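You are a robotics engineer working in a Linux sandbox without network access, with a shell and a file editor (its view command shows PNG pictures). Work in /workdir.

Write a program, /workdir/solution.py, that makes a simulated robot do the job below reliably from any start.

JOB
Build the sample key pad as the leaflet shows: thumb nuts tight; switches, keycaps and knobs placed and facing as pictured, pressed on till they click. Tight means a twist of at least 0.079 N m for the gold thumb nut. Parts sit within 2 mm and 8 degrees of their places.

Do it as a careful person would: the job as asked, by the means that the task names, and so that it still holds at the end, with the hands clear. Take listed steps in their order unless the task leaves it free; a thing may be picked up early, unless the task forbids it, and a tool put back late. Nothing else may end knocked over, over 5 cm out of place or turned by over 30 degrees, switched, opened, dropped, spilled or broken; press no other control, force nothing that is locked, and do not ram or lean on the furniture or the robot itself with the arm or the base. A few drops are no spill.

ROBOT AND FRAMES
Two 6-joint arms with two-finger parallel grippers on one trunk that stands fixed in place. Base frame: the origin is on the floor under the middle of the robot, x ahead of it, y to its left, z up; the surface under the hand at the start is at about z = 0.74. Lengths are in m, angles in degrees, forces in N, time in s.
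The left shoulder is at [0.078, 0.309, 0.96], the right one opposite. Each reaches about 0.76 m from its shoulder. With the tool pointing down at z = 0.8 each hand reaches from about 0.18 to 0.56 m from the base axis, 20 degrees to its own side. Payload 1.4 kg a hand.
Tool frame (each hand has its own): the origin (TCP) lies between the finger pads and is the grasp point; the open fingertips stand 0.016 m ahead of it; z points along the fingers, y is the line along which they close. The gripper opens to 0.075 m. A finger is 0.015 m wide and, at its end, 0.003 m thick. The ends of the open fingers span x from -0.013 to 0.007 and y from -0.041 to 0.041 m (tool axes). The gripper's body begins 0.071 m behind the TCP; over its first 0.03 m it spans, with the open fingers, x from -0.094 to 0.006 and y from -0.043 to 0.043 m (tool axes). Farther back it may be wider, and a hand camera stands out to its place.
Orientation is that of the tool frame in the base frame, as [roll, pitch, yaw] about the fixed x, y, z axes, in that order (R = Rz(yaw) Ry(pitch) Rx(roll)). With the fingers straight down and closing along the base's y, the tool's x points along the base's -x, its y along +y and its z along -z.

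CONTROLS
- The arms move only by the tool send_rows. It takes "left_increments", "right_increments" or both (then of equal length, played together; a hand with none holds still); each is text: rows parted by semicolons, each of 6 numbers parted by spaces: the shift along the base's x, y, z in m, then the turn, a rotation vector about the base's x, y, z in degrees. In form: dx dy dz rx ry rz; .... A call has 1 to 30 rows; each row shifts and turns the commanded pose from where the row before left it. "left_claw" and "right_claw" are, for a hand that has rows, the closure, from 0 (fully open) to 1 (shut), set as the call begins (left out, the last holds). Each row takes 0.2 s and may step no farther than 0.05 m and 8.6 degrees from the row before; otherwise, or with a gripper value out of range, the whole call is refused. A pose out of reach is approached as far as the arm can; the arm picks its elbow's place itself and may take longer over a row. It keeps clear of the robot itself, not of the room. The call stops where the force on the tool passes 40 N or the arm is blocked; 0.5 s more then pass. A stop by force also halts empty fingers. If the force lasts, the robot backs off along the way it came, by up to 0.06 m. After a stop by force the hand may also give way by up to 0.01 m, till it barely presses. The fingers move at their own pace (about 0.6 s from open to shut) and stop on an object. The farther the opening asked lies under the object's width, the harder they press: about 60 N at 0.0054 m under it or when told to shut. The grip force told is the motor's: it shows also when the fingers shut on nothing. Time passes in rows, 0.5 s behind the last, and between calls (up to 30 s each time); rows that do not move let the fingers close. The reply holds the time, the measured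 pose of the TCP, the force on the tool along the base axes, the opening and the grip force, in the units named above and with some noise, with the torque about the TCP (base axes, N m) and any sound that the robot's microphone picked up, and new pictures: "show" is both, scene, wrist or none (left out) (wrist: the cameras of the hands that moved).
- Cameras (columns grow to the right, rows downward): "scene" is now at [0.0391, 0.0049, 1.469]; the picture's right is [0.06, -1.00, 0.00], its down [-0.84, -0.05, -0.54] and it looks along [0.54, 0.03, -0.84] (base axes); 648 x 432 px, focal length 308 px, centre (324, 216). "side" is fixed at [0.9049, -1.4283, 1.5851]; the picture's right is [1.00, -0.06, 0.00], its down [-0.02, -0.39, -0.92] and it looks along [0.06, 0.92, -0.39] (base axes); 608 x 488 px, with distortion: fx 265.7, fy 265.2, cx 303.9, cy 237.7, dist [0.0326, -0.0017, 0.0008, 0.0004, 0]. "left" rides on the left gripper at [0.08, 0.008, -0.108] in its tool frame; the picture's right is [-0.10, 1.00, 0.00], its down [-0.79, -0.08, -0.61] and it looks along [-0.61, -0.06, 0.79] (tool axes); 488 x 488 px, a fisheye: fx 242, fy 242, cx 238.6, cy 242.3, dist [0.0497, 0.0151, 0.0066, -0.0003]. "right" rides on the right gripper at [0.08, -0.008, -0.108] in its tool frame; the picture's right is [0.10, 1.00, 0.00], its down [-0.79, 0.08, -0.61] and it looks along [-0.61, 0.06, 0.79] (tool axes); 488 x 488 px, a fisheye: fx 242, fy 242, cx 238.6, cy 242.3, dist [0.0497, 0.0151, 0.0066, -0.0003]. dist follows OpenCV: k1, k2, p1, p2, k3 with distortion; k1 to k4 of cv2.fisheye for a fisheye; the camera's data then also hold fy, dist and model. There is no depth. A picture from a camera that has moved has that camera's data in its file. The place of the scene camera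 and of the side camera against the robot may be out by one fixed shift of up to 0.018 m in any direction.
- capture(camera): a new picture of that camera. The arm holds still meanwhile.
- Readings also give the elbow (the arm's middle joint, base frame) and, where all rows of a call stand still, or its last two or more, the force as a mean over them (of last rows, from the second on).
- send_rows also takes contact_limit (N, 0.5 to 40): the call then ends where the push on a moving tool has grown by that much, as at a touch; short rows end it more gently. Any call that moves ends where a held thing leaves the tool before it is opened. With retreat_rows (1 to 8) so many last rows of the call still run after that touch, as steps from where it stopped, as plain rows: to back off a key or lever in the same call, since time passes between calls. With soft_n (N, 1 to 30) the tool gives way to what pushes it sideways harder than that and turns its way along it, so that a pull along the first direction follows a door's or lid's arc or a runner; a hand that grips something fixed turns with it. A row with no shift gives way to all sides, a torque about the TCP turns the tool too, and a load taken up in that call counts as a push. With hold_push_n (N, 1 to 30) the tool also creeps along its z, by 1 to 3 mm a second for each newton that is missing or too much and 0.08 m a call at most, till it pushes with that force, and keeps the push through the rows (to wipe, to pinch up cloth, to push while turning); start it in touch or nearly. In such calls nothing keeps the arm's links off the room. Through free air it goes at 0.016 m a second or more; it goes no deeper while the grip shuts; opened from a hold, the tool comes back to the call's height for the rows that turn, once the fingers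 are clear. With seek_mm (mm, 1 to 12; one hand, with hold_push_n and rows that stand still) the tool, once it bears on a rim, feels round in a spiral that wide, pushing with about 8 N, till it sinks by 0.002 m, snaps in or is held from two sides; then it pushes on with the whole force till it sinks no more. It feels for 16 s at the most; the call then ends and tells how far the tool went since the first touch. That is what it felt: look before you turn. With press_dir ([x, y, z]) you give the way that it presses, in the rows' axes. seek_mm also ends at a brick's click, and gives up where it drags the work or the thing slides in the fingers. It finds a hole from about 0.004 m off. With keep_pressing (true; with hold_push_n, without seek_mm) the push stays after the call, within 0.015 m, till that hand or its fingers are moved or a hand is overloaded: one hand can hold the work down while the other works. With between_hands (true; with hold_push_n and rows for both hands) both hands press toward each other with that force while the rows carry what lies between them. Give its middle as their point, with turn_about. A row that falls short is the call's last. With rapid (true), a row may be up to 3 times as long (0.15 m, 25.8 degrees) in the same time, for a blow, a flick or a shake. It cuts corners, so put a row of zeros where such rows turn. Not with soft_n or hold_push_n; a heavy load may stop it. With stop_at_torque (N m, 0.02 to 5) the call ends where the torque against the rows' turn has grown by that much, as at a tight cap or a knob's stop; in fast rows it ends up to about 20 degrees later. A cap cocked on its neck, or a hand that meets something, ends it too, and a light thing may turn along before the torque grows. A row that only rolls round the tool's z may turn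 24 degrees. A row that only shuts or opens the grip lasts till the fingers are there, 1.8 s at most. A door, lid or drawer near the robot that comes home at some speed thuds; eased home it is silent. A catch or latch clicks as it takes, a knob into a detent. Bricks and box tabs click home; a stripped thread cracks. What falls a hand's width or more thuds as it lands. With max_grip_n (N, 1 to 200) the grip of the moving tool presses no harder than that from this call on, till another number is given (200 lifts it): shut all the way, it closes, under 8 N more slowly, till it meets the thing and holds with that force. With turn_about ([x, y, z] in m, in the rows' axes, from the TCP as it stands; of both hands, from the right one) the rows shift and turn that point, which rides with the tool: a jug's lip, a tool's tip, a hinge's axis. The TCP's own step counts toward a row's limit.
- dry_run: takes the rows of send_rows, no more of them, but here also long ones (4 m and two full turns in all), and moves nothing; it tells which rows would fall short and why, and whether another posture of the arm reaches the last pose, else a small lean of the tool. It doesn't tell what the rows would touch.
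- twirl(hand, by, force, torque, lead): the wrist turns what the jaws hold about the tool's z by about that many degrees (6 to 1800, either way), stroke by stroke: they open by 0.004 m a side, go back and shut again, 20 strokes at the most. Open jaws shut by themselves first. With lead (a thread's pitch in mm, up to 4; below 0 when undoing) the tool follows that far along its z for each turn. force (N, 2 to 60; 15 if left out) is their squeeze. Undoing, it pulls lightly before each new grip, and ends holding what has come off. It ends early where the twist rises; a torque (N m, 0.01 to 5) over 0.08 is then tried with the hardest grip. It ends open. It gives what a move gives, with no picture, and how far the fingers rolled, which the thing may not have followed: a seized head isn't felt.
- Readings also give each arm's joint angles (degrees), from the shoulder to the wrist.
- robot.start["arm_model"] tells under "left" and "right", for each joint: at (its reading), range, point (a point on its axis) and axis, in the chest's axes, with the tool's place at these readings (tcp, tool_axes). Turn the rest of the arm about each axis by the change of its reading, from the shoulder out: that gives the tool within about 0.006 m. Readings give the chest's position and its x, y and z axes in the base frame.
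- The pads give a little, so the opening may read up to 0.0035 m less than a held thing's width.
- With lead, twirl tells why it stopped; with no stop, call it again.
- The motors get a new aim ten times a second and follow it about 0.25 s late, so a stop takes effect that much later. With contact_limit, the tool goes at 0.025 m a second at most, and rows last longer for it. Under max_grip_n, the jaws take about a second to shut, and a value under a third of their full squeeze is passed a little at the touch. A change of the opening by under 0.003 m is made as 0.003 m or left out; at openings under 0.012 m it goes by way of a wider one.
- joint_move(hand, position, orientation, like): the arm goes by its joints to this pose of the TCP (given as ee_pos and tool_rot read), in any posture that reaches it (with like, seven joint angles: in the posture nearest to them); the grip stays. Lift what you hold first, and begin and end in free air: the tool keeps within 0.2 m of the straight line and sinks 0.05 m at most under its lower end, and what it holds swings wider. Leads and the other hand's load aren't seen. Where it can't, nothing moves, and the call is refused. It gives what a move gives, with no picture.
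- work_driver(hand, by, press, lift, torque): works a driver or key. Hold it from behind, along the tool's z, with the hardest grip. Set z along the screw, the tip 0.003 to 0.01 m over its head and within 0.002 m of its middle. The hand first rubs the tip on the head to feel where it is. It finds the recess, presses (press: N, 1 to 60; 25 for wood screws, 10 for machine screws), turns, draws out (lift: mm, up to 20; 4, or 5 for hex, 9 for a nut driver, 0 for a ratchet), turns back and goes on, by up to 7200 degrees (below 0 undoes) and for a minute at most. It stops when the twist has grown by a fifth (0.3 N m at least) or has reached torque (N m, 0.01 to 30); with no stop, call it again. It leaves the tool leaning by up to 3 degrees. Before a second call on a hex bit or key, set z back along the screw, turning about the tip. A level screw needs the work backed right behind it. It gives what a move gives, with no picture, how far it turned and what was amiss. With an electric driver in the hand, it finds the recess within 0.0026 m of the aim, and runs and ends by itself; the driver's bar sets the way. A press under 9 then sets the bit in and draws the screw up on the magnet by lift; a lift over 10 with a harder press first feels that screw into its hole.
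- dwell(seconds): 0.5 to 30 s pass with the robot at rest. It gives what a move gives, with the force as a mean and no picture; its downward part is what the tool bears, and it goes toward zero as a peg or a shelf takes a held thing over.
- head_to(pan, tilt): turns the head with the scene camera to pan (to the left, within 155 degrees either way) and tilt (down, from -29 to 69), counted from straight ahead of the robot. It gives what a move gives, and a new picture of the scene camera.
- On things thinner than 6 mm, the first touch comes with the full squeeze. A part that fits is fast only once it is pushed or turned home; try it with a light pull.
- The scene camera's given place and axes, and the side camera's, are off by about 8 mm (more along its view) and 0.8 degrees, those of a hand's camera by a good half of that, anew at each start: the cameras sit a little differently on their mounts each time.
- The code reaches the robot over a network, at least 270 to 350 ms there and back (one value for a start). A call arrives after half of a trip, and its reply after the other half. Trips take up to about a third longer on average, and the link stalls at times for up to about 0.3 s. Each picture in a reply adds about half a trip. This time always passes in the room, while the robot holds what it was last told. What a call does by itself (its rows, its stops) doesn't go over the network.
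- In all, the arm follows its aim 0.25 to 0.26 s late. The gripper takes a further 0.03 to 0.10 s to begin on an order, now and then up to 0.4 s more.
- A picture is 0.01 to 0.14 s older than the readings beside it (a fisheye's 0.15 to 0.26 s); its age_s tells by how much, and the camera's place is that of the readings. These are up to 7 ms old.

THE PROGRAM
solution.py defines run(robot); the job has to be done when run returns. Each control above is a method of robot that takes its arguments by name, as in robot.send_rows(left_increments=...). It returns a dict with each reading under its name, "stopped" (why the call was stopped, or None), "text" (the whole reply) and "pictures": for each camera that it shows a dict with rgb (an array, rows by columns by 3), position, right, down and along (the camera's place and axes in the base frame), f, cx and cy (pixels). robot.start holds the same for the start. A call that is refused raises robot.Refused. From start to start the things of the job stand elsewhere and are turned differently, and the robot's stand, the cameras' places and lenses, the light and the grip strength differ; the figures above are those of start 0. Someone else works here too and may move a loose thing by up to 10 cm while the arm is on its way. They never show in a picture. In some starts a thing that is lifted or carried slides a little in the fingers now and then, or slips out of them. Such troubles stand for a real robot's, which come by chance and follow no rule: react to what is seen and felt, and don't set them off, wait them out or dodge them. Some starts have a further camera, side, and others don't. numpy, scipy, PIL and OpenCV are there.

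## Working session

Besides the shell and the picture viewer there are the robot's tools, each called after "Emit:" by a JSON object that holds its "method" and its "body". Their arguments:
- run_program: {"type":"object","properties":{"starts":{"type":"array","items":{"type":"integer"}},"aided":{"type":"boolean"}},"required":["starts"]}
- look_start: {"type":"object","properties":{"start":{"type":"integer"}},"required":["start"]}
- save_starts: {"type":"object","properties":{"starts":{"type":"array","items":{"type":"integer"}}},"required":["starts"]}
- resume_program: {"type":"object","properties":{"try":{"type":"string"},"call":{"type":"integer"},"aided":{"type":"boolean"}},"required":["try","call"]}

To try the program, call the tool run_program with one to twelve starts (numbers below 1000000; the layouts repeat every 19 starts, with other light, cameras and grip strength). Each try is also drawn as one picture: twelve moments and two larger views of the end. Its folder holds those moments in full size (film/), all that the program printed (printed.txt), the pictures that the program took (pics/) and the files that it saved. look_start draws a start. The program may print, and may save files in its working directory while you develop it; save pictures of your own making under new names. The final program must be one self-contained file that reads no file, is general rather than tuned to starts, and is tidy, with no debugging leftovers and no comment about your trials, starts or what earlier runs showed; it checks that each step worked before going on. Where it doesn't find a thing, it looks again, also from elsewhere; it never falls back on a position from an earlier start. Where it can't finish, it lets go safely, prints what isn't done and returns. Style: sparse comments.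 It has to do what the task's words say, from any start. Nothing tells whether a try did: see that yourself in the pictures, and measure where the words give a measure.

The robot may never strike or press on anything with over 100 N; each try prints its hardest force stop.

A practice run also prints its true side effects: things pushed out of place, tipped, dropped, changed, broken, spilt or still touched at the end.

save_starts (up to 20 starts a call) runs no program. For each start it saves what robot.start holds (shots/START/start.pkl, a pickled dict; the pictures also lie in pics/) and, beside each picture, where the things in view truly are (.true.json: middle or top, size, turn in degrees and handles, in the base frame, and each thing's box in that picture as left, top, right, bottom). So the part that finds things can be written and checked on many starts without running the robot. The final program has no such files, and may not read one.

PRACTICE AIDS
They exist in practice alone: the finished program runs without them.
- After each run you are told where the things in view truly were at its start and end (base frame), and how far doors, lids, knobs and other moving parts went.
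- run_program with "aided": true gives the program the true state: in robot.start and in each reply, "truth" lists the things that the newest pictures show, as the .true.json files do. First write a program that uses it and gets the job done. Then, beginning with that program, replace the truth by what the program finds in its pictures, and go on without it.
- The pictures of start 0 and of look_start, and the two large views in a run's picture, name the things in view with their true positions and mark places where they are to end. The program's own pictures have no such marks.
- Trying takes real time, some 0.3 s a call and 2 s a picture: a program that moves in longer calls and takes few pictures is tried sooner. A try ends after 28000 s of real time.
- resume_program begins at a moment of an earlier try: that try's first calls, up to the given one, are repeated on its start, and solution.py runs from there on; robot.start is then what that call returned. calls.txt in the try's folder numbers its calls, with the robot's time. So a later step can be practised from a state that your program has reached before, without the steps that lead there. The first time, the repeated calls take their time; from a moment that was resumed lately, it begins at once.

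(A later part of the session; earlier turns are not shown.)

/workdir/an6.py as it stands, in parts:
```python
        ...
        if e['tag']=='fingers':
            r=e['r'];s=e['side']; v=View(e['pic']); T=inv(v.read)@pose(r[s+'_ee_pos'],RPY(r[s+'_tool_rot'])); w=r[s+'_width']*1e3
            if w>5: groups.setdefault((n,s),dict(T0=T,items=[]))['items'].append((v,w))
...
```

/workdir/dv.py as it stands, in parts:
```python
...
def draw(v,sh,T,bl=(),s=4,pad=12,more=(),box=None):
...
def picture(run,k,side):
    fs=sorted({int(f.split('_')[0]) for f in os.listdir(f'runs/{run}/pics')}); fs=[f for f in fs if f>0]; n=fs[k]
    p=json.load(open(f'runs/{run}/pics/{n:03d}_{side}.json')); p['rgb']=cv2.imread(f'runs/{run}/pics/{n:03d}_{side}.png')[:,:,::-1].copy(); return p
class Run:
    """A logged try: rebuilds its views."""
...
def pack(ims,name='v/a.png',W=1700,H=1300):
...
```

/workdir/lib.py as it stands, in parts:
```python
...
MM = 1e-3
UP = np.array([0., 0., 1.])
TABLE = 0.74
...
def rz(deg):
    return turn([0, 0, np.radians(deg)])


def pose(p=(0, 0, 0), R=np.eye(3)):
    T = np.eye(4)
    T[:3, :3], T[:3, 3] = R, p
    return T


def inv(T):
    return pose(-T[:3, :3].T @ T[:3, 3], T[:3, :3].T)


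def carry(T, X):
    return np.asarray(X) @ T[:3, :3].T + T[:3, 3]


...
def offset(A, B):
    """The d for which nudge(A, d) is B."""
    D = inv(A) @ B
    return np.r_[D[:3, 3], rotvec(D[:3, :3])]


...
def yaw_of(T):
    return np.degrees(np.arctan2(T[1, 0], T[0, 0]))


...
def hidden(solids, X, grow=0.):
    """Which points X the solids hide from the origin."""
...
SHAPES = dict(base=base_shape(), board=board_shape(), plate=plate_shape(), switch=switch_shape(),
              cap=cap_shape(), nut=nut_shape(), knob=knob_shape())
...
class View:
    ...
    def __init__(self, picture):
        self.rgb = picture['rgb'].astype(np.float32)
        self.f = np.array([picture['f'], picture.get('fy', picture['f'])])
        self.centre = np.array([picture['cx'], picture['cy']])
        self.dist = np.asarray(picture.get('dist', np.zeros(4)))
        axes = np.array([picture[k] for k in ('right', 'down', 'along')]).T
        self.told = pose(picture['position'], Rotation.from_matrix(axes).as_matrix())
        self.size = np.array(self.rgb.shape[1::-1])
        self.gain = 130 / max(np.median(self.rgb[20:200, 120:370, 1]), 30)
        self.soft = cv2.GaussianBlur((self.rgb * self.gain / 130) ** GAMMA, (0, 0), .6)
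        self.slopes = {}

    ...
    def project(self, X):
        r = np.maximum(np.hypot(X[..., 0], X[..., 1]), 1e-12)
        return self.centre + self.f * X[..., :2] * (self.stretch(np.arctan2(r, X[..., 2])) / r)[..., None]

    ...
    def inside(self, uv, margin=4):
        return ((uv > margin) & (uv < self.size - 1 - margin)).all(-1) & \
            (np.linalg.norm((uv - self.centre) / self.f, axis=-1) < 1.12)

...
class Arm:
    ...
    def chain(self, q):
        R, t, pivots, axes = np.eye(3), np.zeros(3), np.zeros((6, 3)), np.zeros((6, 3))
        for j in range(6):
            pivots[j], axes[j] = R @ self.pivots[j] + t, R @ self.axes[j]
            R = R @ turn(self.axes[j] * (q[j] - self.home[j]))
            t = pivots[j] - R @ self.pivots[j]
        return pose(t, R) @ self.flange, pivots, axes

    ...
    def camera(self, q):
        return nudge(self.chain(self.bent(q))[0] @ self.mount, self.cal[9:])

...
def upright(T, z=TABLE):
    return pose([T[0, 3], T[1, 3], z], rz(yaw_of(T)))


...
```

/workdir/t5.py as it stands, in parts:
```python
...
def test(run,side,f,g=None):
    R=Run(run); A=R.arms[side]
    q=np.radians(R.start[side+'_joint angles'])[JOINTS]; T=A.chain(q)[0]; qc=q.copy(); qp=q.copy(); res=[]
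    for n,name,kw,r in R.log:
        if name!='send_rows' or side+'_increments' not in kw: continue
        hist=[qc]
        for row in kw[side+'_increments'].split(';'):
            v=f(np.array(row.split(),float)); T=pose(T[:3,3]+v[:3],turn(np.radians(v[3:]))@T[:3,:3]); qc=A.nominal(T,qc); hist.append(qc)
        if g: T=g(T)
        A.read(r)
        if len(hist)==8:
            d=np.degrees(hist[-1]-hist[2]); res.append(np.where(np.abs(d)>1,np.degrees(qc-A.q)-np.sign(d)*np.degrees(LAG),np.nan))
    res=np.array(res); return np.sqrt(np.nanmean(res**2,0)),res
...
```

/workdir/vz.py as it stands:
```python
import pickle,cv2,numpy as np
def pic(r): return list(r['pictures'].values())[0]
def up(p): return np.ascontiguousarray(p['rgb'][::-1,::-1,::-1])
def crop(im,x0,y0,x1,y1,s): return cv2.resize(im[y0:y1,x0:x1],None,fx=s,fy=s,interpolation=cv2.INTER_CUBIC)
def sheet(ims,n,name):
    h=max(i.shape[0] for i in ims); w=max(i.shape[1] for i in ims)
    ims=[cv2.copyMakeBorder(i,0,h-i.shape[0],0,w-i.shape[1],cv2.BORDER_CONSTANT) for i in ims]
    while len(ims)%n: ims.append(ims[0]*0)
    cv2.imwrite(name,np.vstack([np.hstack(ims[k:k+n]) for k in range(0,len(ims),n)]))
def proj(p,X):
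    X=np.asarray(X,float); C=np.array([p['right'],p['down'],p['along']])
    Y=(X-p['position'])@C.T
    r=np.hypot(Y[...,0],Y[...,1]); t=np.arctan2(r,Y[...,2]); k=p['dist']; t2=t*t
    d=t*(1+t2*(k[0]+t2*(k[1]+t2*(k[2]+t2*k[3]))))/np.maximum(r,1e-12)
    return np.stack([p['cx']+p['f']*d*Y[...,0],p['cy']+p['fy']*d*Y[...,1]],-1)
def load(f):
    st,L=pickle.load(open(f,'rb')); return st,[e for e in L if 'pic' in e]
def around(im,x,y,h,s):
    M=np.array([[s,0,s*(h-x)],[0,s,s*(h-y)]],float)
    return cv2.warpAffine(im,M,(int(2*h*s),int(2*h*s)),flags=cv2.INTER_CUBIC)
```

Emit:
{"method": "run_program", "body": {"starts": [27,32,33,34,35,36,37], "aided": true}}

```text
start 27: the program ran to its end; ended at 146 s after 73 calls; force stops 0; side effects: none; picture: runs/030_start27/film.png
truly, at the start (base frame, m): key pad base middle [0.435, 0.22, 0.755], turned 152.0 degrees; key pad board middle [0.413, 0.471, 0.76], turned 90.0 degrees; switch plate middle [0.522, 0.456, 0.758], turned -106.0 degrees; gold thumb nut middle [0.314, 0.15, 0.747], turned -112.0 degrees; plain silver knob middle [0.59, 0.312, 0.748], turned 174.0 degrees; gold thumb nut middle [0.344, -0.066, 0.747], turned 173.0 degrees; plain silver knob middle [0.622, 0.094, 0.748], turned 5.0 degrees; brown key switch middle [0.428, 0.328, 0.748], turned 112.0 degrees; blue key switch middle [0.561, -0.135, 0.748], turned -147.0 degrees; yellow key switch middle [0.384, -0.055, 0.747], turned -89.0 degrees; white back keycap middle [0.475, -0.104, 0.745], turned -24.0 degrees; green play keycap middle [0.359, 0.056, 0.745], turned 114.0 degrees; orange pause keycap middle [0.484, 0.066, 0.745], turned -14.0 degrees; grey skip keycap middle [0.578, 0.253, 0.745], turned -161.0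 degrees
truly, at the end (base frame, m): key pad base middle [0.435, 0.22, 0.755], turned 152.0 degrees; key pad board middle [0.413, 0.471, 0.76], turned 90.0 degrees; switch plate middle [0.522, 0.456, 0.758], turned -106.0 degrees; gold thumb nut middle [0.314, 0.15, 0.747], turned -112.0 degrees; plain silver knob middle [0.59, 0.312, 0.748], turned 174.0 degrees; gold thumb nut middle [0.344, -0.066, 0.747], turned 173.0 degrees; plain silver knob middle [0.622, 0.094, 0.748], turned 5.0 degrees; red key switch middle [0.543, 0.12, 0.748], turned -37.0 degrees; brown key switch middle [0.428, 0.328, 0.748], turned 112.0 degrees; blue key switch middle [0.561, -0.135, 0.748], turned -147.0 degrees; yellow key switch middle [0.384, -0.055, 0.747], turned -89.0 degrees; white back keycap middle [0.475, -0.104, 0.745], turned -24.0 degrees; green play keycap middle [0.359, 0.056, 0.745], turned 114.0 degrees; orange pause keycap middle [0.484, 0.066, 0.745], turned -14.0 degrees; grey skip keycap middle [0.578, 0.253, 0.745], turned -161.0 degrees; battery cover middle [0.445, -0.515, 0.82], turned -90.0 degrees
calls 73 pictures 35 sim 145.7 real 153

start 32: the program ran to its end; ended at 152 s after 75 calls; force stops 0; side effects: none; picture: runs/030_start32/film.png
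truly, at the start (base frame, m): key pad base middle [0.397, 0.143, 0.755], turned -177.0 degrees; key pad board middle [0.407, 0.389, 0.753], turned -139.0 degrees; switch plate middle [0.53, 0.31, 0.758], turned -90.0 degrees; gold thumb nut middle [0.486, -0.049, 0.747], turned 120.0 degrees; plain silver knob middle [0.461, -0.258, 0.748], turned 8.0 degrees; gold thumb nut middle [0.534, 0.095, 0.747], turned -128.0 degrees; plain silver knob middle [0.604, 0.001, 0.748], turned -37.0 degrees; red key switch middle [0.625, 0.096, 0.748], turned 57.0 degrees; brown key switch middle [0.478, 0.074, 0.748], turned 77.0 degrees; blue key switch middle [0.394, -0.272, 0.748], turned -165.0 degrees; yellow key switch middle [0.506, -0.151, 0.748], turned -128.0 degrees; white back keycap middle [0.56, -0.233, 0.745], turned -123.0 degrees; green play keycap middle [0.495, -0.099, 0.745], turned -50.0 degrees; orange pause keycap middle [0.559, -0.094, 0.745], turned 8.0 degrees; grey skip keycap middle [0.627, -0.151, 0.745], turned -61.0 degrees; corroded grey battery middle [0.56, -0.46, 0.766], turned -90.0 degrees
truly, at the end (base frame, m): key pad base middle [0.397, 0.143, 0.755], turned -177.0 degrees; key pad board middle [0.407, 0.389, 0.753], turned -139.0 degrees; switch plate middle [0.53, 0.31, 0.758], turned -90.0 degrees; gold thumb nut middle [0.486, -0.049, 0.747], turned 120.0 degrees; plain silver knob middle [0.461, -0.258, 0.748], turned 8.0 degrees; gold thumb nut middle [0.534, 0.095, 0.747], turned -128.0 degrees; plain silver knob middle [0.604, 0.001, 0.748], turned -37.0 degrees; red key switch middle [0.625, 0.096, 0.748], turned 57.0 degrees; brown key switch middle [0.478, 0.074, 0.748], turned 77.0 degrees; blue key switch middle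 [0.394, -0.272, 0.748], turned -165.0 degrees; yellow key switch middle [0.506, -0.151, 0.748], turned -128.0 degrees; white back keycap middle [0.56, -0.233, 0.745], turned -123.0 degrees; green play keycap middle [0.495, -0.099, 0.745], turned -50.0 degrees; orange pause keycap middle [0.559, -0.094, 0.745], turned 8.0 degrees; grey skip keycap middle [0.627, -0.151, 0.745], turned -61.0 degrees; leaflet middle [0.775, 0.139, 0.873], turned -82.0 degrees
calls 75 pictures 36 sim 150.8 real 160

start 33: the program ran to its end; ended at 142 s after 71 calls; force stops 0; side effects: none; picture: runs/030_start33/film.png
truly, at the start (base frame, m): key pad base middle [0.593, 0.207, 0.755], turned 99.0 degrees; key pad board middle [0.336, 0.285, 0.75], turned 92.0 degrees; switch plate middle [0.49, 0.439, 0.746], turned -89.0 degrees; gold thumb nut middle [0.531, 0.178, 0.747], turned 84.0 degrees; plain silver knob middle [0.573, -0.057, 0.748], turned -16.0 degrees; gold thumb nut middle [0.515, -0.076, 0.747], turned -107.0 degrees; plain silver knob middle [0.495, 0.276, 0.748], turned 179.0 degrees; red key switch middle [0.585, 0.058, 0.748], turned -159.0 degrees; brown key switch middle [0.379, -0.014, 0.748], turned -79.0 degrees; blue key switch middle [0.306, 0.161, 0.748], turned 7.0 degrees; yellow key switch middle [0.424, 0.295, 0.748], turned -22.0 degrees; white back keycap middle [0.429, 0.203, 0.745], turned -143.0 degrees; green play keycap middle [0.3, -0.001, 0.745], turned 118.0 degrees; orange pause keycap middle [0.504, 0.312, 0.745], turned 86.0 degrees; grey skip keycap middle [0.5, 0.075, 0.745], turned -160.0 degrees; battery cover middle [0.445, -0.515, 0.82], turned -90.0 degrees
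truly, at the end (base frame, m): key pad base middle [0.593, 0.207, 0.755], turned 99.0 degrees; key pad board middle [0.336, 0.285, 0.75], turned 92.0 degrees; switch plate middle [0.49, 0.439, 0.746], turned -89.0 degrees; gold thumb nut middle [0.531, 0.178, 0.747], turned 84.0 degrees; plain silver knob middle [0.573, -0.057, 0.748], turned -16.0 degrees; gold thumb nut middle [0.515, -0.076, 0.747], turned -107.0 degrees; plain silver knob middle [0.495, 0.276, 0.748], turned 179.0 degrees; red key switch middle [0.585, 0.058, 0.748], turned -159.0 degrees; brown key switch middle [0.379, -0.014, 0.748], turned -79.0 degrees; blue key switch middle [0.306, 0.161, 0.748], turned 7.0 degrees; yellow key switch middle [0.424, 0.295, 0.748], turned -22.0 degrees; white back keycap middle [0.429, 0.203, 0.745], turned -143.0 degrees; green play keycap middle [0.3, -0.001, 0.745], turned 118.0 degrees; orange pause keycap middle [0.504, 0.312, 0.745], turned 86.0 degrees; grey skip keycap middle [0.5, 0.075, 0.745], turned -160.0 degrees; battery cover middle [0.445, -0.515, 0.82], turned -90.0 degrees
calls 71 pictures 34 sim 141.6 real 149

start 34: the program ran to its end; ended at 151 s after 73 calls; force stops 0; side effects: none; picture: runs/030_start34/film.png
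truly, at the start (base frame, m): key pad base middle [0.48, 0.035, 0.755], turned -90.0 degrees; key pad board middle [0.353, 0.051, 0.75], turned -86.0 degrees; switch plate middle [0.498, 0.27, 0.753], turned -89.0 degrees; gold thumb nut middle [0.604, 0.081, 0.747], turned 94.0 degrees; plain silver knob middle [0.548, -0.137, 0.748], turned -4.0 degrees; gold thumb nut middle [0.253, -0.211, 0.747], turned 141.0 degrees; plain silver knob middle [0.5, -0.226, 0.748], turned -9.0 degrees; red key switch middle [0.567, -0.352, 0.748], turned 100.0 degrees; brown key switch middle [0.294, 0.057, 0.748], turned 110.0 degrees; blue key switch middle [0.466, -0.159, 0.748], turned -19.0 degrees; yellow key switch middle [0.597, -0.228, 0.748], turned -96.0 degrees; white back keycap middle [0.586, 0.036, 0.745], turned -116.0 degrees; green play keycap middle [0.428, -0.029, 0.745], turned 22.0 degrees; orange pause keycap middle [0.419, 0.09, 0.745], turned 137.0 degrees; grey skip keycap middle [0.629, -0.005, 0.745], turned -140.0 degrees; corroded grey battery middle [0.56, -0.51, 0.766], turned -90.0 degrees
truly, at the end (base frame, m): key pad base middle [0.48, 0.035, 0.755], turned -90.0 degrees; key pad board middle [0.353, 0.051, 0.75], turned -86.0 degrees; switch plate middle [0.498, 0.27, 0.753], turned -89.0 degrees; gold thumb nut middle [0.604, 0.081, 0.747], turned 94.0 degrees; plain silver knob middle [0.548, -0.137, 0.748], turned -4.0 degrees; gold thumb nut middle [0.253, -0.211, 0.747], turned 141.0 degrees; plain silver knob middle [0.5, -0.226, 0.748], turned -9.0 degrees; red key switch middle [0.578, -0.3, 0.748], turned 106.0 degrees; brown key switch middle [0.294, 0.057, 0.748], turned 110.0 degrees; blue key switch middle [0.466, -0.159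, 0.748], turned -19.0 degrees; yellow key switch middle [0.597, -0.228, 0.748], turned -96.0 degrees; white back keycap middle [0.586, 0.036, 0.745], turned -116.0 degrees; green play keycap middle [0.428, -0.029, 0.745], turned 22.0 degrees; orange pause keycap middle [0.419, 0.09, 0.745], turned 137.0 degrees; grey skip keycap middle [0.629, -0.005, 0.745], turned -140.0 degrees; corroded grey battery middle [0.56, -0.51, 0.766], turned -90.0 degrees
calls 73 pictures 35 sim 150.8 real 160

start 35: the program ran to its end; ended at 136 s after 69 calls; force stops 0; side effects: none; picture: runs/030_start35/film.png
truly, at the start (base frame, m): key pad base middle [0.318, 0.029, 0.755], turned -74.0 degrees; key pad board middle [0.381, 0.377, 0.76], turned 36.0 degrees; switch plate middle [0.53, 0.36, 0.758], turned -90.0 degrees; gold thumb nut middle [0.539, 0.147, 0.747], turned 29.0 degrees; plain silver knob middle [0.439, 0.085, 0.748], turned -115.0 degrees; gold thumb nut middle [0.466, 0.163, 0.747], turned -123.0 degrees; plain silver knob middle [0.533, 0.188, 0.748], turned 27.0 degrees; red key switch middle [0.48, 0.037, 0.748], turned 175.0 degrees; brown key switch middle [0.561, -0.092, 0.748], turned -39.0 degrees; blue key switch middle [0.507, -0.167, 0.748], turned -148.0 degrees; yellow key switch middle [0.334, 0.231, 0.748], turned -109.0 degrees; white back keycap middle [0.71, -0.059, 0.745], turned 137.0 degrees; green play keycap middle [0.582, -0.004, 0.745], turned -47.0 degrees; orange pause keycap middle [0.606, 0.169, 0.745], turned 100.0 degrees; grey skip keycap middle [0.436, -0.211, 0.745], turned -133.0 degrees; corroded grey battery middle [0.56, -0.41, 0.766], turned -90.0 degrees
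truly, at the end (base frame, m): key pad base middle [0.318, 0.029, 0.755], turned -74.0 degrees; key pad board middle [0.292, 0.406, 0.75], turned 36.0 degrees; switch plate middle [0.53, 0.36, 0.758], turned -90.0 degrees; gold thumb nut middle [0.539, 0.147, 0.747], turned 29.0 degrees; plain silver knob middle [0.439, 0.085, 0.748], turned -115.0 degrees; gold thumb nut middle [0.466, 0.163, 0.747], turned -123.0 degrees; plain silver knob middle [0.533, 0.188, 0.748], turned 27.0 degrees; red key switch middle [0.48, 0.037, 0.748], turned 175.0 degrees; brown key switch middle [0.561, -0.092, 0.748], turned -39.0 degrees; blue key switch middle [0.507, -0.167, 0.748], turned -148.0 degrees; yellow key switch middle [0.334, 0.231, 0.748], turned -109.0 degrees; white back keycap middle [0.71, -0.059, 0.745], turned 137.0 degrees; green play keycap middle [0.582, -0.004, 0.745], turned -47.0 degrees; orange pause keycap middle [0.606, 0.169, 0.745], turned 100.0 degrees; grey skip keycap middle [0.436, -0.211, 0.745], turned -133.0 degrees; battery cover middle [0.445, -0.615, 0.82], turned -90.0 degrees
calls 69 pictures 33 sim 135.1 real 150

start 36: the program ran to its end; ended at 145 s after 73 calls; force stops 0; side effects: none; picture: runs/030_start36/film.png
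truly, at the start (base frame, m): key pad base middle [0.41, 0.171, 0.755], turned 77.0 degrees; key pad board middle [0.656, 0.364, 0.75], turned -82.0 degrees; switch plate middle [0.558, 0.299, 0.756], turned -89.0 degrees; gold thumb nut middle [0.367, 0.022, 0.747], turned -169.0 degrees; plain silver knob middle [0.538, -0.315, 0.748], turned -76.0 degrees; gold thumb nut middle [0.618, 0.14, 0.747], turned -107.0 degrees; plain silver knob middle [0.628, 0.052, 0.748], turned -100.0 degrees; red key switch middle [0.484, 0.099, 0.748], turned 5.0 degrees; brown key switch middle [0.542, 0.094, 0.748], turned 57.0 degrees; blue key switch middle [0.326, 0.094, 0.748], turned 65.0 degrees; yellow key switch middle [0.583, 0.082, 0.748], turned 168.0 degrees; white back keycap middle [0.308, 0.003, 0.745], turned -83.0 degrees; green play keycap middle [0.37, -0.075, 0.745], turned -26.0 degrees; orange pause keycap middle [0.501, -0.007, 0.745], turned -62.0 degrees; grey skip keycap middle [0.676, -0.258, 0.745], turned -34.0 degrees
truly, at the end (base frame, m): key pad base middle [0.41, 0.171, 0.755], turned 77.0 degrees; key pad board middle [0.656, 0.364, 0.75], turned -82.0 degrees; switch plate middle [0.558, 0.299, 0.756], turned -89.0 degrees; gold thumb nut middle [0.367, 0.022, 0.747], turned -169.0 degrees; plain silver knob middle [0.538, -0.315, 0.748], turned -76.0 degrees; gold thumb nut middle [0.618, 0.14, 0.747], turned -107.0 degrees; plain silver knob middle [0.628, 0.052, 0.748], turned -100.0 degrees; red key switch middle [0.484, 0.099, 0.748], turned 5.0 degrees; brown key switch middle [0.542, 0.094, 0.748], turned 57.0 degrees; blue key switch middle [0.326, 0.094, 0.748], turned 65.0 degrees; yellow key switch middle [0.583, 0.082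, 0.748], turned 168.0 degrees; white back keycap middle [0.308, 0.003, 0.745], turned -83.0 degrees; green play keycap middle [0.37, -0.075, 0.745], turned -26.0 degrees; orange pause keycap middle [0.501, -0.007, 0.745], turned -62.0 degrees; grey skip keycap middle [0.676, -0.258, 0.745], turned -34.0 degrees; leaflet middle [0.816, 0.002, 0.873], turned -90.0 degrees
calls 73 pictures 35 sim 144.1 real 155

start 37: the program ran to its end; ended at 141 s after 69 calls; force stops 0; side effects: none; picture: runs/030_start37/film.png
truly, at the start (base frame, m): key pad base middle [0.305, 0.241, 0.755], turned -46.0 degrees; key pad board middle [0.342, 0.038, 0.75], turned -152.0 degrees; switch plate middle [0.488, 0.266, 0.752], turned -86.0 degrees; gold thumb nut middle [0.489, 0.076, 0.747], turned -26.0 degrees; plain silver knob middle [0.373, -0.119, 0.748], turned -146.0 degrees; gold thumb nut middle [0.289, -0.073, 0.747], turned 110.0 degrees; plain silver knob middle [0.293, -0.219, 0.748], turned 144.0 degrees; red key switch middle [0.496, -0.021, 0.748], turned -132.0 degrees; brown key switch middle [0.628, -0.161, 0.748], turned 176.0 degrees; blue key switch middle [0.541, -0.22, 0.748], turned -1.0 degrees; yellow key switch middle [0.465, -0.056, 0.748], turned -75.0 degrees; white back keycap middle [0.583, -0.17, 0.745], turned -106.0 degrees; green play keycap middle [0.619, -0.254, 0.745], turned -42.0 degrees; orange pause keycap middle [0.368, -0.229, 0.745], turned 167.0 degrees; grey skip keycap middle [0.553, -0.297, 0.745], turned -142.0 degrees; corroded grey battery middle [0.56, -0.51, 0.766], turned -90.0 degrees
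truly, at the end (base frame, m): key pad base middle [0.305, 0.241, 0.755], turned -46.0 degrees; key pad board middle [0.342, 0.038, 0.75], turned -152.0 degrees; switch plate middle [0.488, 0.266, 0.752], turned -86.0 degrees; gold thumb nut middle [0.489, 0.076, 0.747], turned -26.0 degrees; plain silver knob middle [0.373, -0.119, 0.748], turned -146.0 degrees; gold thumb nut middle [0.289, -0.073, 0.747], turned 110.0 degrees; plain silver knob middle [0.293, -0.219, 0.748], turned 144.0 degrees; red key switch middle [0.496, -0.021, 0.748], turned -132.0 degrees; brown key switch middle [0.628, -0.161, 0.748], turned 176.0 degrees; blue key switch middle [0.541, -0.22, 0.748], turned -1.0 degrees; yellow key switch middle [0.465, -0.056, 0.748], turned -75.0 degrees; white back keycap middle [0.583, -0.17, 0.745], turned -106.0 degrees; green play keycap middle [0.619, -0.254, 0.745], turned -42.0 degrees; orange pause keycap middle [0.368, -0.229, 0.745], turned 167.0 degrees; grey skip keycap middle [0.553, -0.297, 0.745], turned -142.0 degrees; leaflet middle [0.744, 0.079, 0.873], turned -90.0 degrees
calls 69 pictures 33 sim 140.4 real 150
```

```bash
cd /workdir; export OMP_NUM_THREADS=1 OPENBLAS_NUM_THREADS=1
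cat > ds.py <<'E'
"""Survey dataset: DS(layout) -> .views (final calibration), .parts (true poses in my world)."""
from dv import *
import lib, glob, lay
class _U(pickle.Unpickler):
    def persistent_load(s,k): return None if k=='robot' else SHAPES[k[6:]] if k.startswith('shape:') else getattr(lib,k[6:],None) or type(k[6:],(),{})
KIND={'gold thumb nut':'nut','plain silver knob':'knob'}
def short(n): return KIND.get(n) or n.split()[0]
def kind(n): return KIND.get(n) or ('switch' if 'switch' in n else 'cap')
class DS:
    def __init__(s,k):
        s.run=sorted(glob.glob('runs/0[23]*_start%d'%(k+19)))[-1][5:]; s.R=Run(s.run); s.k=k
        s.n0,s.B=_U(open(f'runs/{s.run}/ck_survey.pkl','rb')).load()
        for a in s.B.arms: s.R.arms[a.side].cal=a.cal.copy(); s.R.arms[a.side].grip=a.grip.copy()
        T={}
        for r in [s.R.start]+[l[3] for l in s.R.log]:
            for t in r.get('truth') or []:
                if not any(t['name']==n and (np.linalg.norm(np.array(t['centre'])-c)<.003 or t['name'] not in KIND) for n,c in T): T[t['name'],tuple(t['centre'])]=t
        s.truth=list(T.values())
        b=[t for t in s.truth if t['name']=='key pad base'][0]
        s.W=upright(s.B.base.T)@inv(pose([*b['centre'][:2],TABLE],rz(b['yaw'])))
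        s.parts=[(short(t['name']),kind(t['name']),s.W@pose([*t['centre'][:2],t['foot_top_z'][0] if t['tilt']<3 else TABLE],rz(t['yaw'])),t['tilt']) for t in s.truth if t['size'][0]<.025 and t['centre'][1]>-.5 and 'batt' not in t['name'] and 'red thumb' not in t['name']]
        s.ns=[e['n'] for e in s.R.views]; s.survey=[n for n in s.ns if n<=s.n0]; s.close=[n for n in s.ns if n>s.n0]
    def view(s,n):
        v=s.R.view(n,False); v.eye=v.arm.camera(v.q); return v
def crop(v,P,size=40,mm=36):
    X=carry(inv(v.eye),P); uv=v.project(X); r=mm*MM/2/np.linalg.norm(X)*242; s=size/2/r
    M=np.array([[s,0,size/2-s*uv[0]],[0,s,size/2-s*uv[1]]])
    return np.ascontiguousarray(cv2.warpAffine((255*(v.rgb[:,:,::-1]*v.gain/255).clip(0,1)**.8).astype(np.uint8),M,(size,size),flags=cv2.INTER_CUBIC)[::-1,::-1])
E
cat > t1.py <<'E'
from ds import *
names=['red','brown','blue','yellow','white','green','orange','grey','nut','knob']
S=84; out=np.zeros((10*S,19*S,3),np.uint8); out2=out.copy()
for k in range(19):
    D=DS(k); vs=[D.view(n) for n in D.ns]; print(k,len(D.parts),D.W[:2,3]/MM,'%.1f'%yaw_of(D.W),end='; ')
    for name,kd,T,tilt in D.parts:
        P=T[:3,3]+.007*UP
        for o,ok in((out,lambda v:v.n>D.n0),(out2,lambda v:v.n<=D.n0)):
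            c=[(np.linalg.norm(v.eye[:3,3]-P),v.n,v) for v in vs if ok(v) and v.inside(v.project(carry(inv(v.eye),P)),12) and not hidden(v.hand,carry(inv(v.eye),P[None]),.008)[0]]
            if c: i=names.index(name); o[i*S:i*S+S,k*S:k*S+S]=crop(min(c)[2],P,S)
cv2.imwrite('v/a.png',out); cv2.imwrite('v/b.png',out2)
E
python3 t1.py
```

```text
0 12 [10.58  7.53] -0.6; 1 12 [-2.24 -5.15] 1.5; 2 12 [-8.35  0.15] 0.6; 3 12 [-13.02  -0.39] 0.7; 4 12 [ 1.93 -1.73] 1.8; 5 12 [-7.24  3.61] 0.7; 6 12 [-9.05  4.56] -1.6; 7 12 [ 0.89 -7.48] 2.5; 8 12 [-13.96   0.24] 0.9; 9 12 [-18.59  -1.78] 1.5; 10 12 [-9.65  1.27] -0.7; 11 12 [-13.34  -0.61] 0.2; 12 12 [ 7.72 -0.78] 2.5; 13 12 [5.93 0.41] -1.3; 14 12 [-4.76 -0.79] 1.5; 15 12 [-7.2  -0.52] -1.3; 16 12 [-5.59 -2.79] 0.6; 17 12 [-10.88   0.17] -0.1; 18 12 [1.97 0.92] -1.7; 
```

View /workdir/v/a.png

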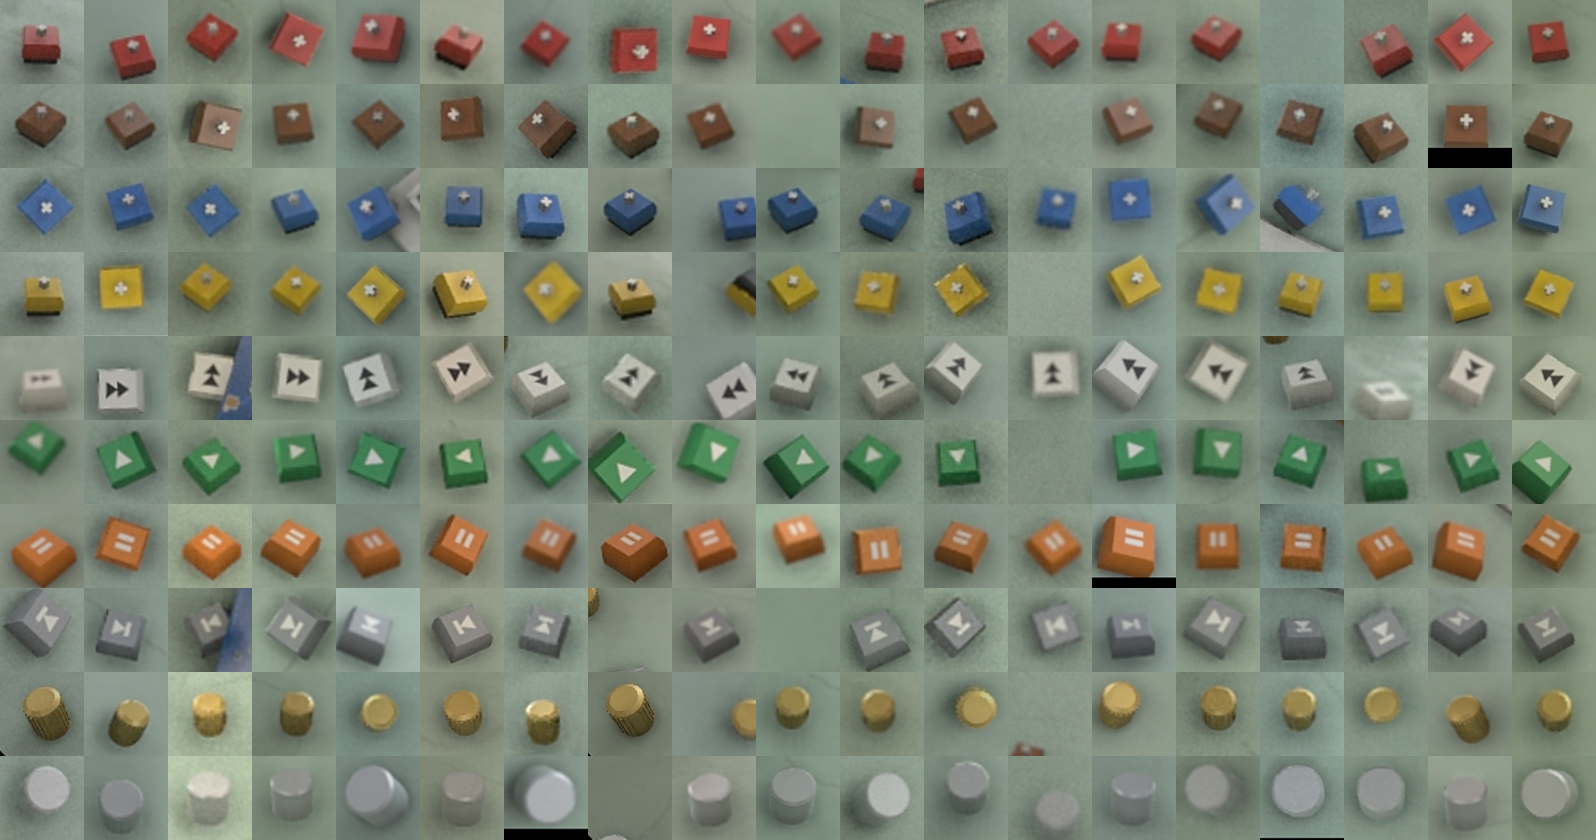

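View /workdir/v/b.png

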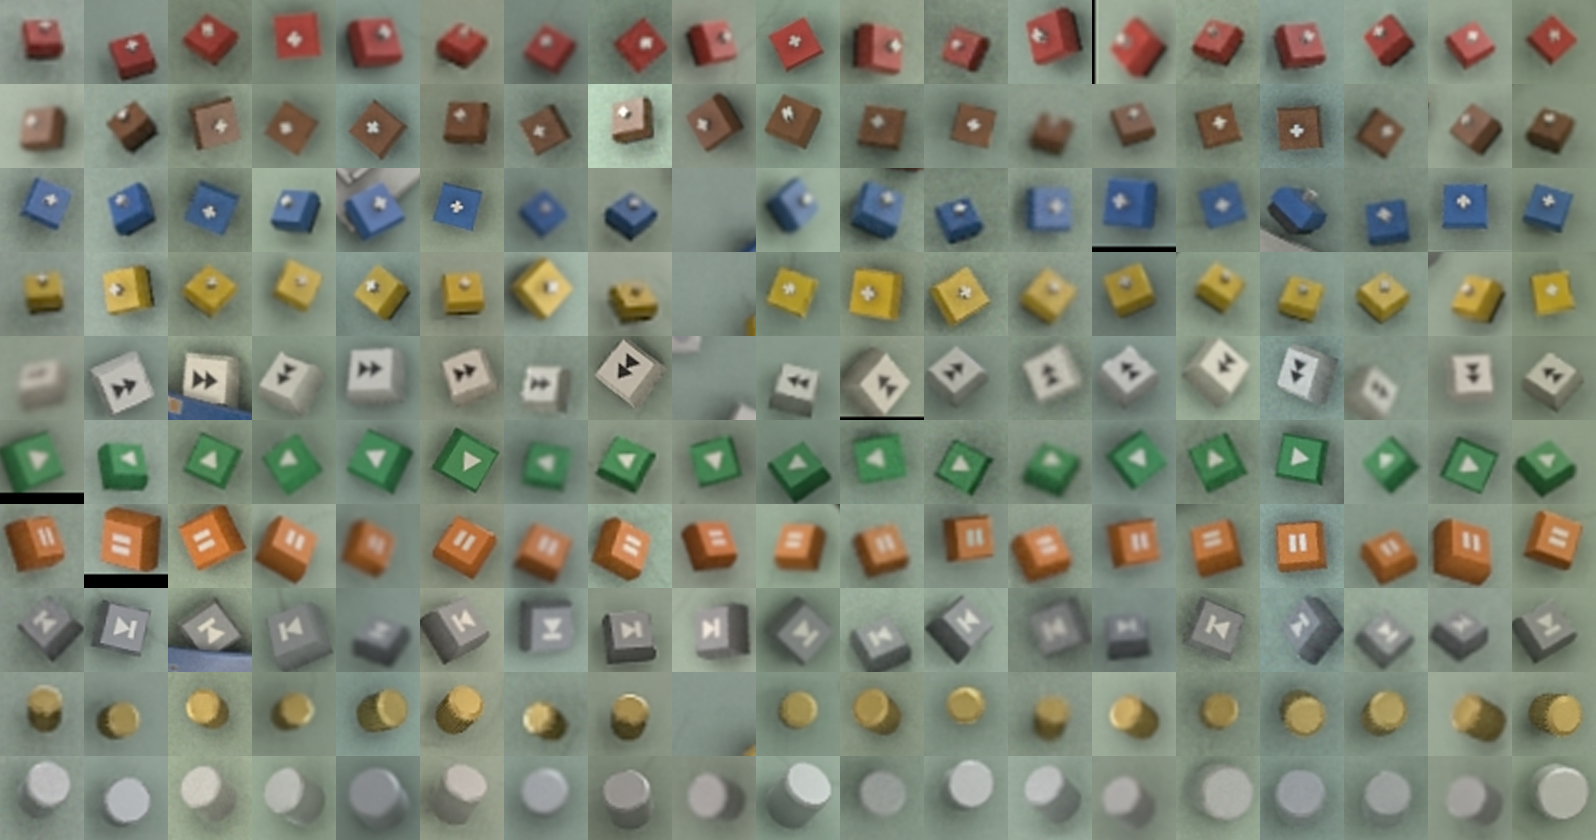

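```bash
cd /workdir; export OMP_NUM_THREADS=1 OPENBLAS_NUM_THREADS=1
cat > t1.py <<'E'
from ds import *
ims=[]
for k,nm in((9,'brown'),(12,'brown'),(7,'grey'),(8,'nut')):
    D=DS(k); vs=[D.view(n) for n in D.ns]
    print(k,[np.degrees(a.cal[:9]).round(1) for a in D.B.arms], np.array(D.B.calibration.misfit).round(0)[-8:], sum(s[0].side=='right' for s in D.B.calibration.sightings))
    T=[p for p in D.parts if p[0]==nm][-1][2]; P=T[:3,3]
    v=min((np.linalg.norm(v.eye[:3,3]-P),v.n,v) for v in vs if v.n>D.n0 and v.inside(v.project(carry(inv(v.eye),P)),12) and not hidden(v.hand,carry(inv(v.eye),P[None]),.008)[0])[2]
    print('  view',v.n,v.arm.side,np.degrees(v.q),v.eye[:3,3])
    ims.append(draw(v,SHAPES['base'],inv(v.eye)@D.B.base.T,s=1,box=(0,0,488,440),more=[(SHAPES[p[1]],inv(v.eye)@p[2],[]) for p in D.parts]))
pack(ims,W=1000)
E
python3 t1.py
```

```text
9 [array([-1.9,  0.8, -0. ,  6. , -0.9, -1.9, -2. ,  1.6, -6.6]), array([ 0.5,  0.1,  0.6,  1.6, -1.8,  1.9, -2. , -0.7,  1.1])] [ 4.  3.  5.  9.  1. 15. 10. 26.] 18
  view 67 left [43.29 49.67 74.77 50.92 90.52  1.69] [0.32 0.09 0.91]
12 [array([-1.6, -0.6,  1. , -0.5,  2. , -1.2, -2.9,  2.2, -5.3]), array([ 2.1, -0.3, -0.3, -4.8, -1.1, -2.4, -1.9, -0.1, -5.3])] [ 9.  8.  8.  7. 10.  4.  4. 13.] 16
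  view 56 right [ 5.56 72.75 29.29 64.72 91.4   2.89] [ 0.51 -0.24  0.88]
7 [array([-2. , -0.1,  0.3,  2. , -0.8, -3.2, -2.2,  2.4, -7.3]), array([ 2.3,  0.5, -2.2, -0.6,  0.4, -4.2, -2.2, -0.8,  3. ])] [14.  3.  3.  5.  1.  7.  8. 11.] 21
  view 54 right [ 3.71 75.15 24.74 57.39 89.63  4.23] [ 0.52 -0.26  0.88]
8 [array([-1. , -1.3,  2. ,  2.3,  1.4,  4.3, -4.7,  2.7, -5.8]), array([-0.3, -0.5, -0.5, -0.3, -2.5, -1.2, -3.5,  0. ,  0.9])] [  8. 727.  37.  19.   9.  23.  30.   2.] 7
  view 56 right [40.16 49.12 75.81 55.67 92.28  1.33] [ 0.32 -0.1   0.91]
```

View /workdir/v/a.png

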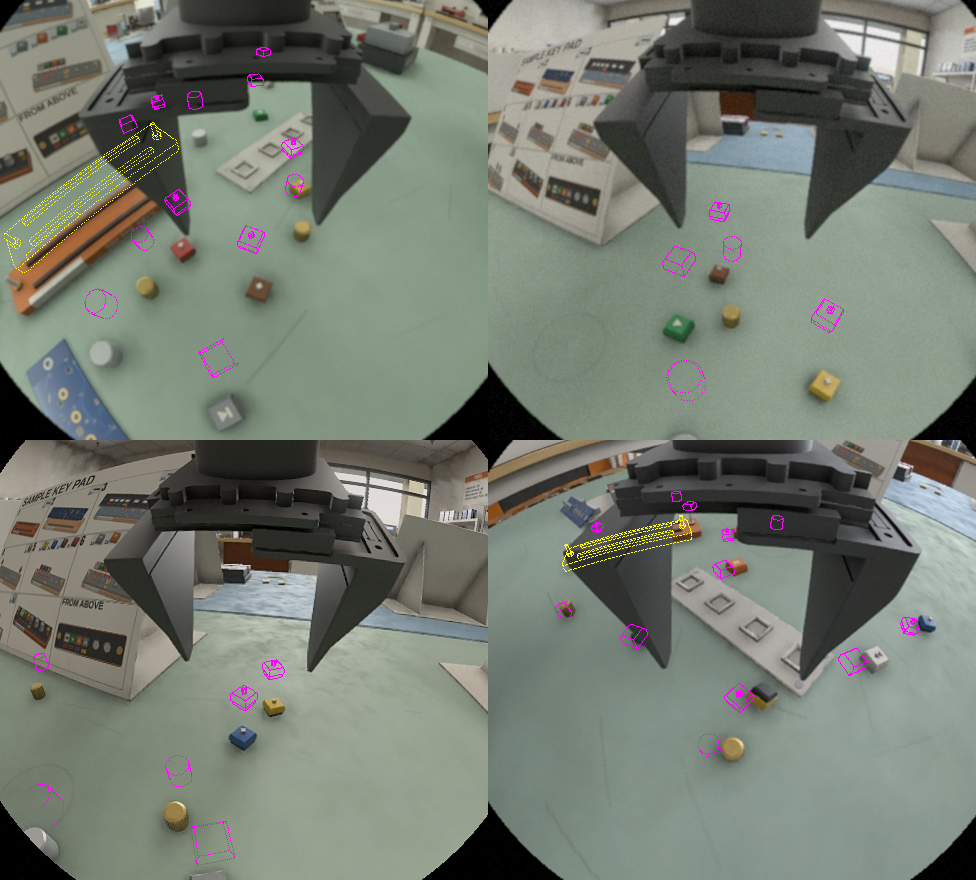

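```bash
cd /workdir; export OMP_NUM_THREADS=1 OPENBLAS_NUM_THREADS=1
cat > t1.py <<'E'
from ds import *
al=[]
for k in range(19):
    D=DS(k); L={l[0]:l for l in D.R.log}; S={s[0]:s for s in pickle.load(open(f'runs/{D.run}/sent.pkl','rb'))}
    for n in D.ns:
        v=D.view(n); d=offset(v.arm.chain(v.q)[0]@v.arm.mount,v.told); e=np.linalg.norm(d[:3])/MM,np.degrees(np.linalg.norm(d[3:])); al.append(e)
        if e[0]>2 or e[1]>.5:
            l=L[n-1]; rows=l[2][v.arm.side+'_increments'].split(';')
            print(k,n,'%.1f %.1f'%e,'cmd-q',np.degrees(S[n-1][2]-S[n-1][3]).round(1),len(rows),'t %.1f'%(l[3]['time_s']-[x[3]['time_s'] for x in D.R.log if x[0]<n-1 and 'time_s' in x[3]][-1]))
print(np.percentile(al,[50,90,95],axis=0))
E
python3 t1.py
```

```text
0 15 2.1 0.4 cmd-q [-0.2 -0.6  2.4 -0.6  0.4 -0.3] 13 t 6.9
4 56 2.7 0.5 cmd-q [ 0.2  0.8  0.3  0.3  0.2 -0.3] 7 t 2.8
4 58 2.2 0.6 cmd-q [-0.   0.  -2.6  1.   0.2  0.2] 5 t 2.4
7 52 2.1 0.6 cmd-q [ 0.   0.8 -3.3  1.2 -0.   0.1] 7 t 2.7
7 58 3.6 1.0 cmd-q [ 0.   0.4 -1.8  0.3 -0.2  0.1] 4 t 2.1
10 54 1.3 0.5 cmd-q [ 0.1  0.4 -0.3 -0.2  0.  -0.2] 7 t 2.8
11 69 2.1 0.4 cmd-q [-0.2  0.8 -1.   0.1 -0.1  0.3] 9 t 3.1
12 66 2.4 0.4 cmd-q [-0.3 -0.3  1.7 -0.8  0.1 -0.1] 11 t 3.4
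13 75 2.6 0.6 cmd-q [-0.2  0.   0.7 -0.3  0.2 -0.1] 6 t 2.7
17 73 3.0 0.9 cmd-q [-0.1  1.1 -1.1  0.9 -0.5  0.1] 7 t 2.8
[[0.48 0.07]
 [0.94 0.12]
 [1.14 0.17]]
```

```bash
cd /workdir; export OMP_NUM_THREADS=1 OPENBLAS_NUM_THREADS=1
cat > t1.py <<'E'
from ds import *
for k,n in((9,67),(12,56),(7,54)):
    D=DS(k); L={l[0]:l for l in D.R.log}
    v=D.view(n); p=json.load(open(f'runs/{D.run}/pics/{n:03d}_{v.arm.side}.json'))
    print(k,n,p.get('age_s'),p['position'],v.told[:3,3],p['along'])
    for m in (n-3,n-1):
        l=L[m]; print('  ',l[3]['time_s'],l[3][v.arm.side+'_joint angles'],l[3][v.arm.side+'_tool_rot'],l[3]['text'][:0])
    print('  ',L[n-1][2][v.arm.side+'_increments'].replace('0.0000','0').replace('00 ',' '))
    print('  ',L[n][3])
E
python3 t1.py | cut -c1-700
```

```text
Traceback (most recent call last):
  File "/workdir/t1.py", line 4, in <module>
    v=D.view(n); p=json.load(open(f'runs/{D.run}/pics/{n:03d}_{v.arm.side}.json'))
                             ~~~~^^^^^^^^^^^^^^^^^^^^^^^^^^^^^^^^^^^^^^^^^^^^^^^^
FileNotFoundError: [Errno 2] No such file or directory: 'runs/029_start28/pics/067_left.json'
```

```bash
cd /workdir; export OMP_NUM_THREADS=1 OPENBLAS_NUM_THREADS=1
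ls runs/029_start28/pics | grep json | tail -8 | tr '\n' ' '; tail -12 runs/029_start28/calls.txt | cut -c1-150
cat > t1.py <<'E'
from ds import *
for k,n in((9,67),(12,56),(7,54)):
    D=DS(k); L={l[0]:l for l in D.R.log}
    v=D.view(n); p=picture(D.run,D.ns.index(n)-len(D.ns),v.arm.side)
    print(k,n,p.get('age_s'),p['position'],v.told[:3,3],p['along'])
    for m in (n-3,n-1):
        l=L[m]; print('  ',l[3]['time_s'],l[3][v.arm.side+'_joint angles'],l[3][v.arm.side+'_tool_rot'],l[3]['text'][:0])
    print('  ',L[n-1][2][v.arm.side+'_increments'].replace('0.0000','0').replace('00 ',' '))
E
python3 t1.py | cut -c1-600
```

```text
077_right.json 080_right.json 084_left.json 086_left.json 088_left.json 091_left.json 093_left.json 095_left.json 64 136.6 s send_rows
65 137.0 s capture
66 139.9 s send_rows
67 140.2 s capture
68 142.5 s send_rows
69 142.9 s capture
70 145.1 s send_rows
71 145.5 s capture
72 148.2 s send_rows
73 148.6 s capture
74 150.8 s send_rows
75 151.2 s capture
9 67 0.209 [0.3136, 0.0679, 0.9001] [0.31 0.07 0.9 ] [0.4655, -0.4867, -0.7392]
   136.6 [30.9, 68.9, 0.0, 35.4, 44.4, 90.6, 2.3] [-179.2, 31.2, 151.7] 
   139.9 [43.3, 49.7, 0.0, 74.8, 50.9, 90.5, 1.7] [179.6, 4.6, 138.4] 
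   -0.0017 0.0003 0.0183 0.04 -0.09 0.0100;-0.0329 -0.0063 -0.0012 2.34 3.53 -2.3400;-0.0322 -0.0023 -0.0029 2.39 3.35 -2.1600;-0.0334 0.0009 -0.0029 2.50 3.27 -2.1600;-0.0342 0.0041 -0.0029 2.60 3.19 -2.1400;-0.0348 0.0072 -0.0029 2.70 3.11 -2.0900;-0.0350 0.0104 -0.0028 2.80 3.01 -2.0900;-0.0012 0.0011 -0.0178 0.62 0.65 0;0 0 0 -0 0 0
12 56 0.203 [0.4935, -0.2606, 0.8878] [ 0.49 -0.26  0.89] [0.7763, 0.084, -0.6249]
   107.7 [11.2, 27.4, 0.0, 111.9, 47.2, 91.2, 2.8] [-178.5, -6.3, -171.6] 
   112.0 [5.6, 72.8, 0.0, 29.3, 64.7, 91.4, 2.9] [-179.3, 13.3, -177.4] 
   0.0033 0.0024 0.0166 0.28 -1.07 -0.0300;0.0280 0.0017 -0.0040 0.07 -0.56 -0.6800;0.0295 0.0026 0.0010 0.29 -1.74 -0.4700;0.0282 0.0018 0.0006 0.26 -1.74 -0.4800;0.0268 0.0011 0.0001 0.26 -1.75 -0.4800;0.0252 0.0004 -0.0002 0.24 -1.75 -0.4700;0.0237 -0.0002 -0.0006 0.22 -1.75 -0.4800;0.0219 -0.0008 -0.0010 0.21 -1.75 -0.4800;0.0202 -0.0014 -0.0013 0.20 -1.76 -0.4900;0.0184 -0.0020 -0.0016 0.18 -1.75 -0.4800;0.0164 -0.0025 -0.0019 0.16 -1.76 -0.4800;0.0145 -0.0030 -0.0022 0.15 -1.76 -0.4900;0.0125 -0.0033 -0.0024 0.14 -1.76 -0.4800;0.0017 0.0001 -0.0013 0.08 -0.84 -0;-0 0 -0 -0 0 -0
7 54 0.216 [0.5218, -0.2684, 0.8749] [ 0.52 -0.27  0.87] [0.8666, 0.0764, -0.4931]
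   104.4 [4.8, 61.8, 0.0, 51.5, 65.0, 90.2, 4.6] [-179.9, 1.6, -179.8] 
   107.1 [3.7, 75.2, 0.0, 24.7, 57.3, 89.6, 4.2] [177.9, 22.7, 179.1] 
   -0.0062 -0.0010 0.0171 -0.09 0.54 0.0100;0.0306 -0.0014 -0.0099 0.49 -4.49 -0.3400;0.0302 -0 -0.0003 0.51 -5.39 -0.1200;0.0282 -0.0005 -0.0004 0.47 -5.39 -0.1200;0.0259 -0.0009 -0.0004 0.42 -5.40 -0.1100;0.0001 -0 -0.0015 0.03 -0.54 0;0 -0 0 0 -0 0
```

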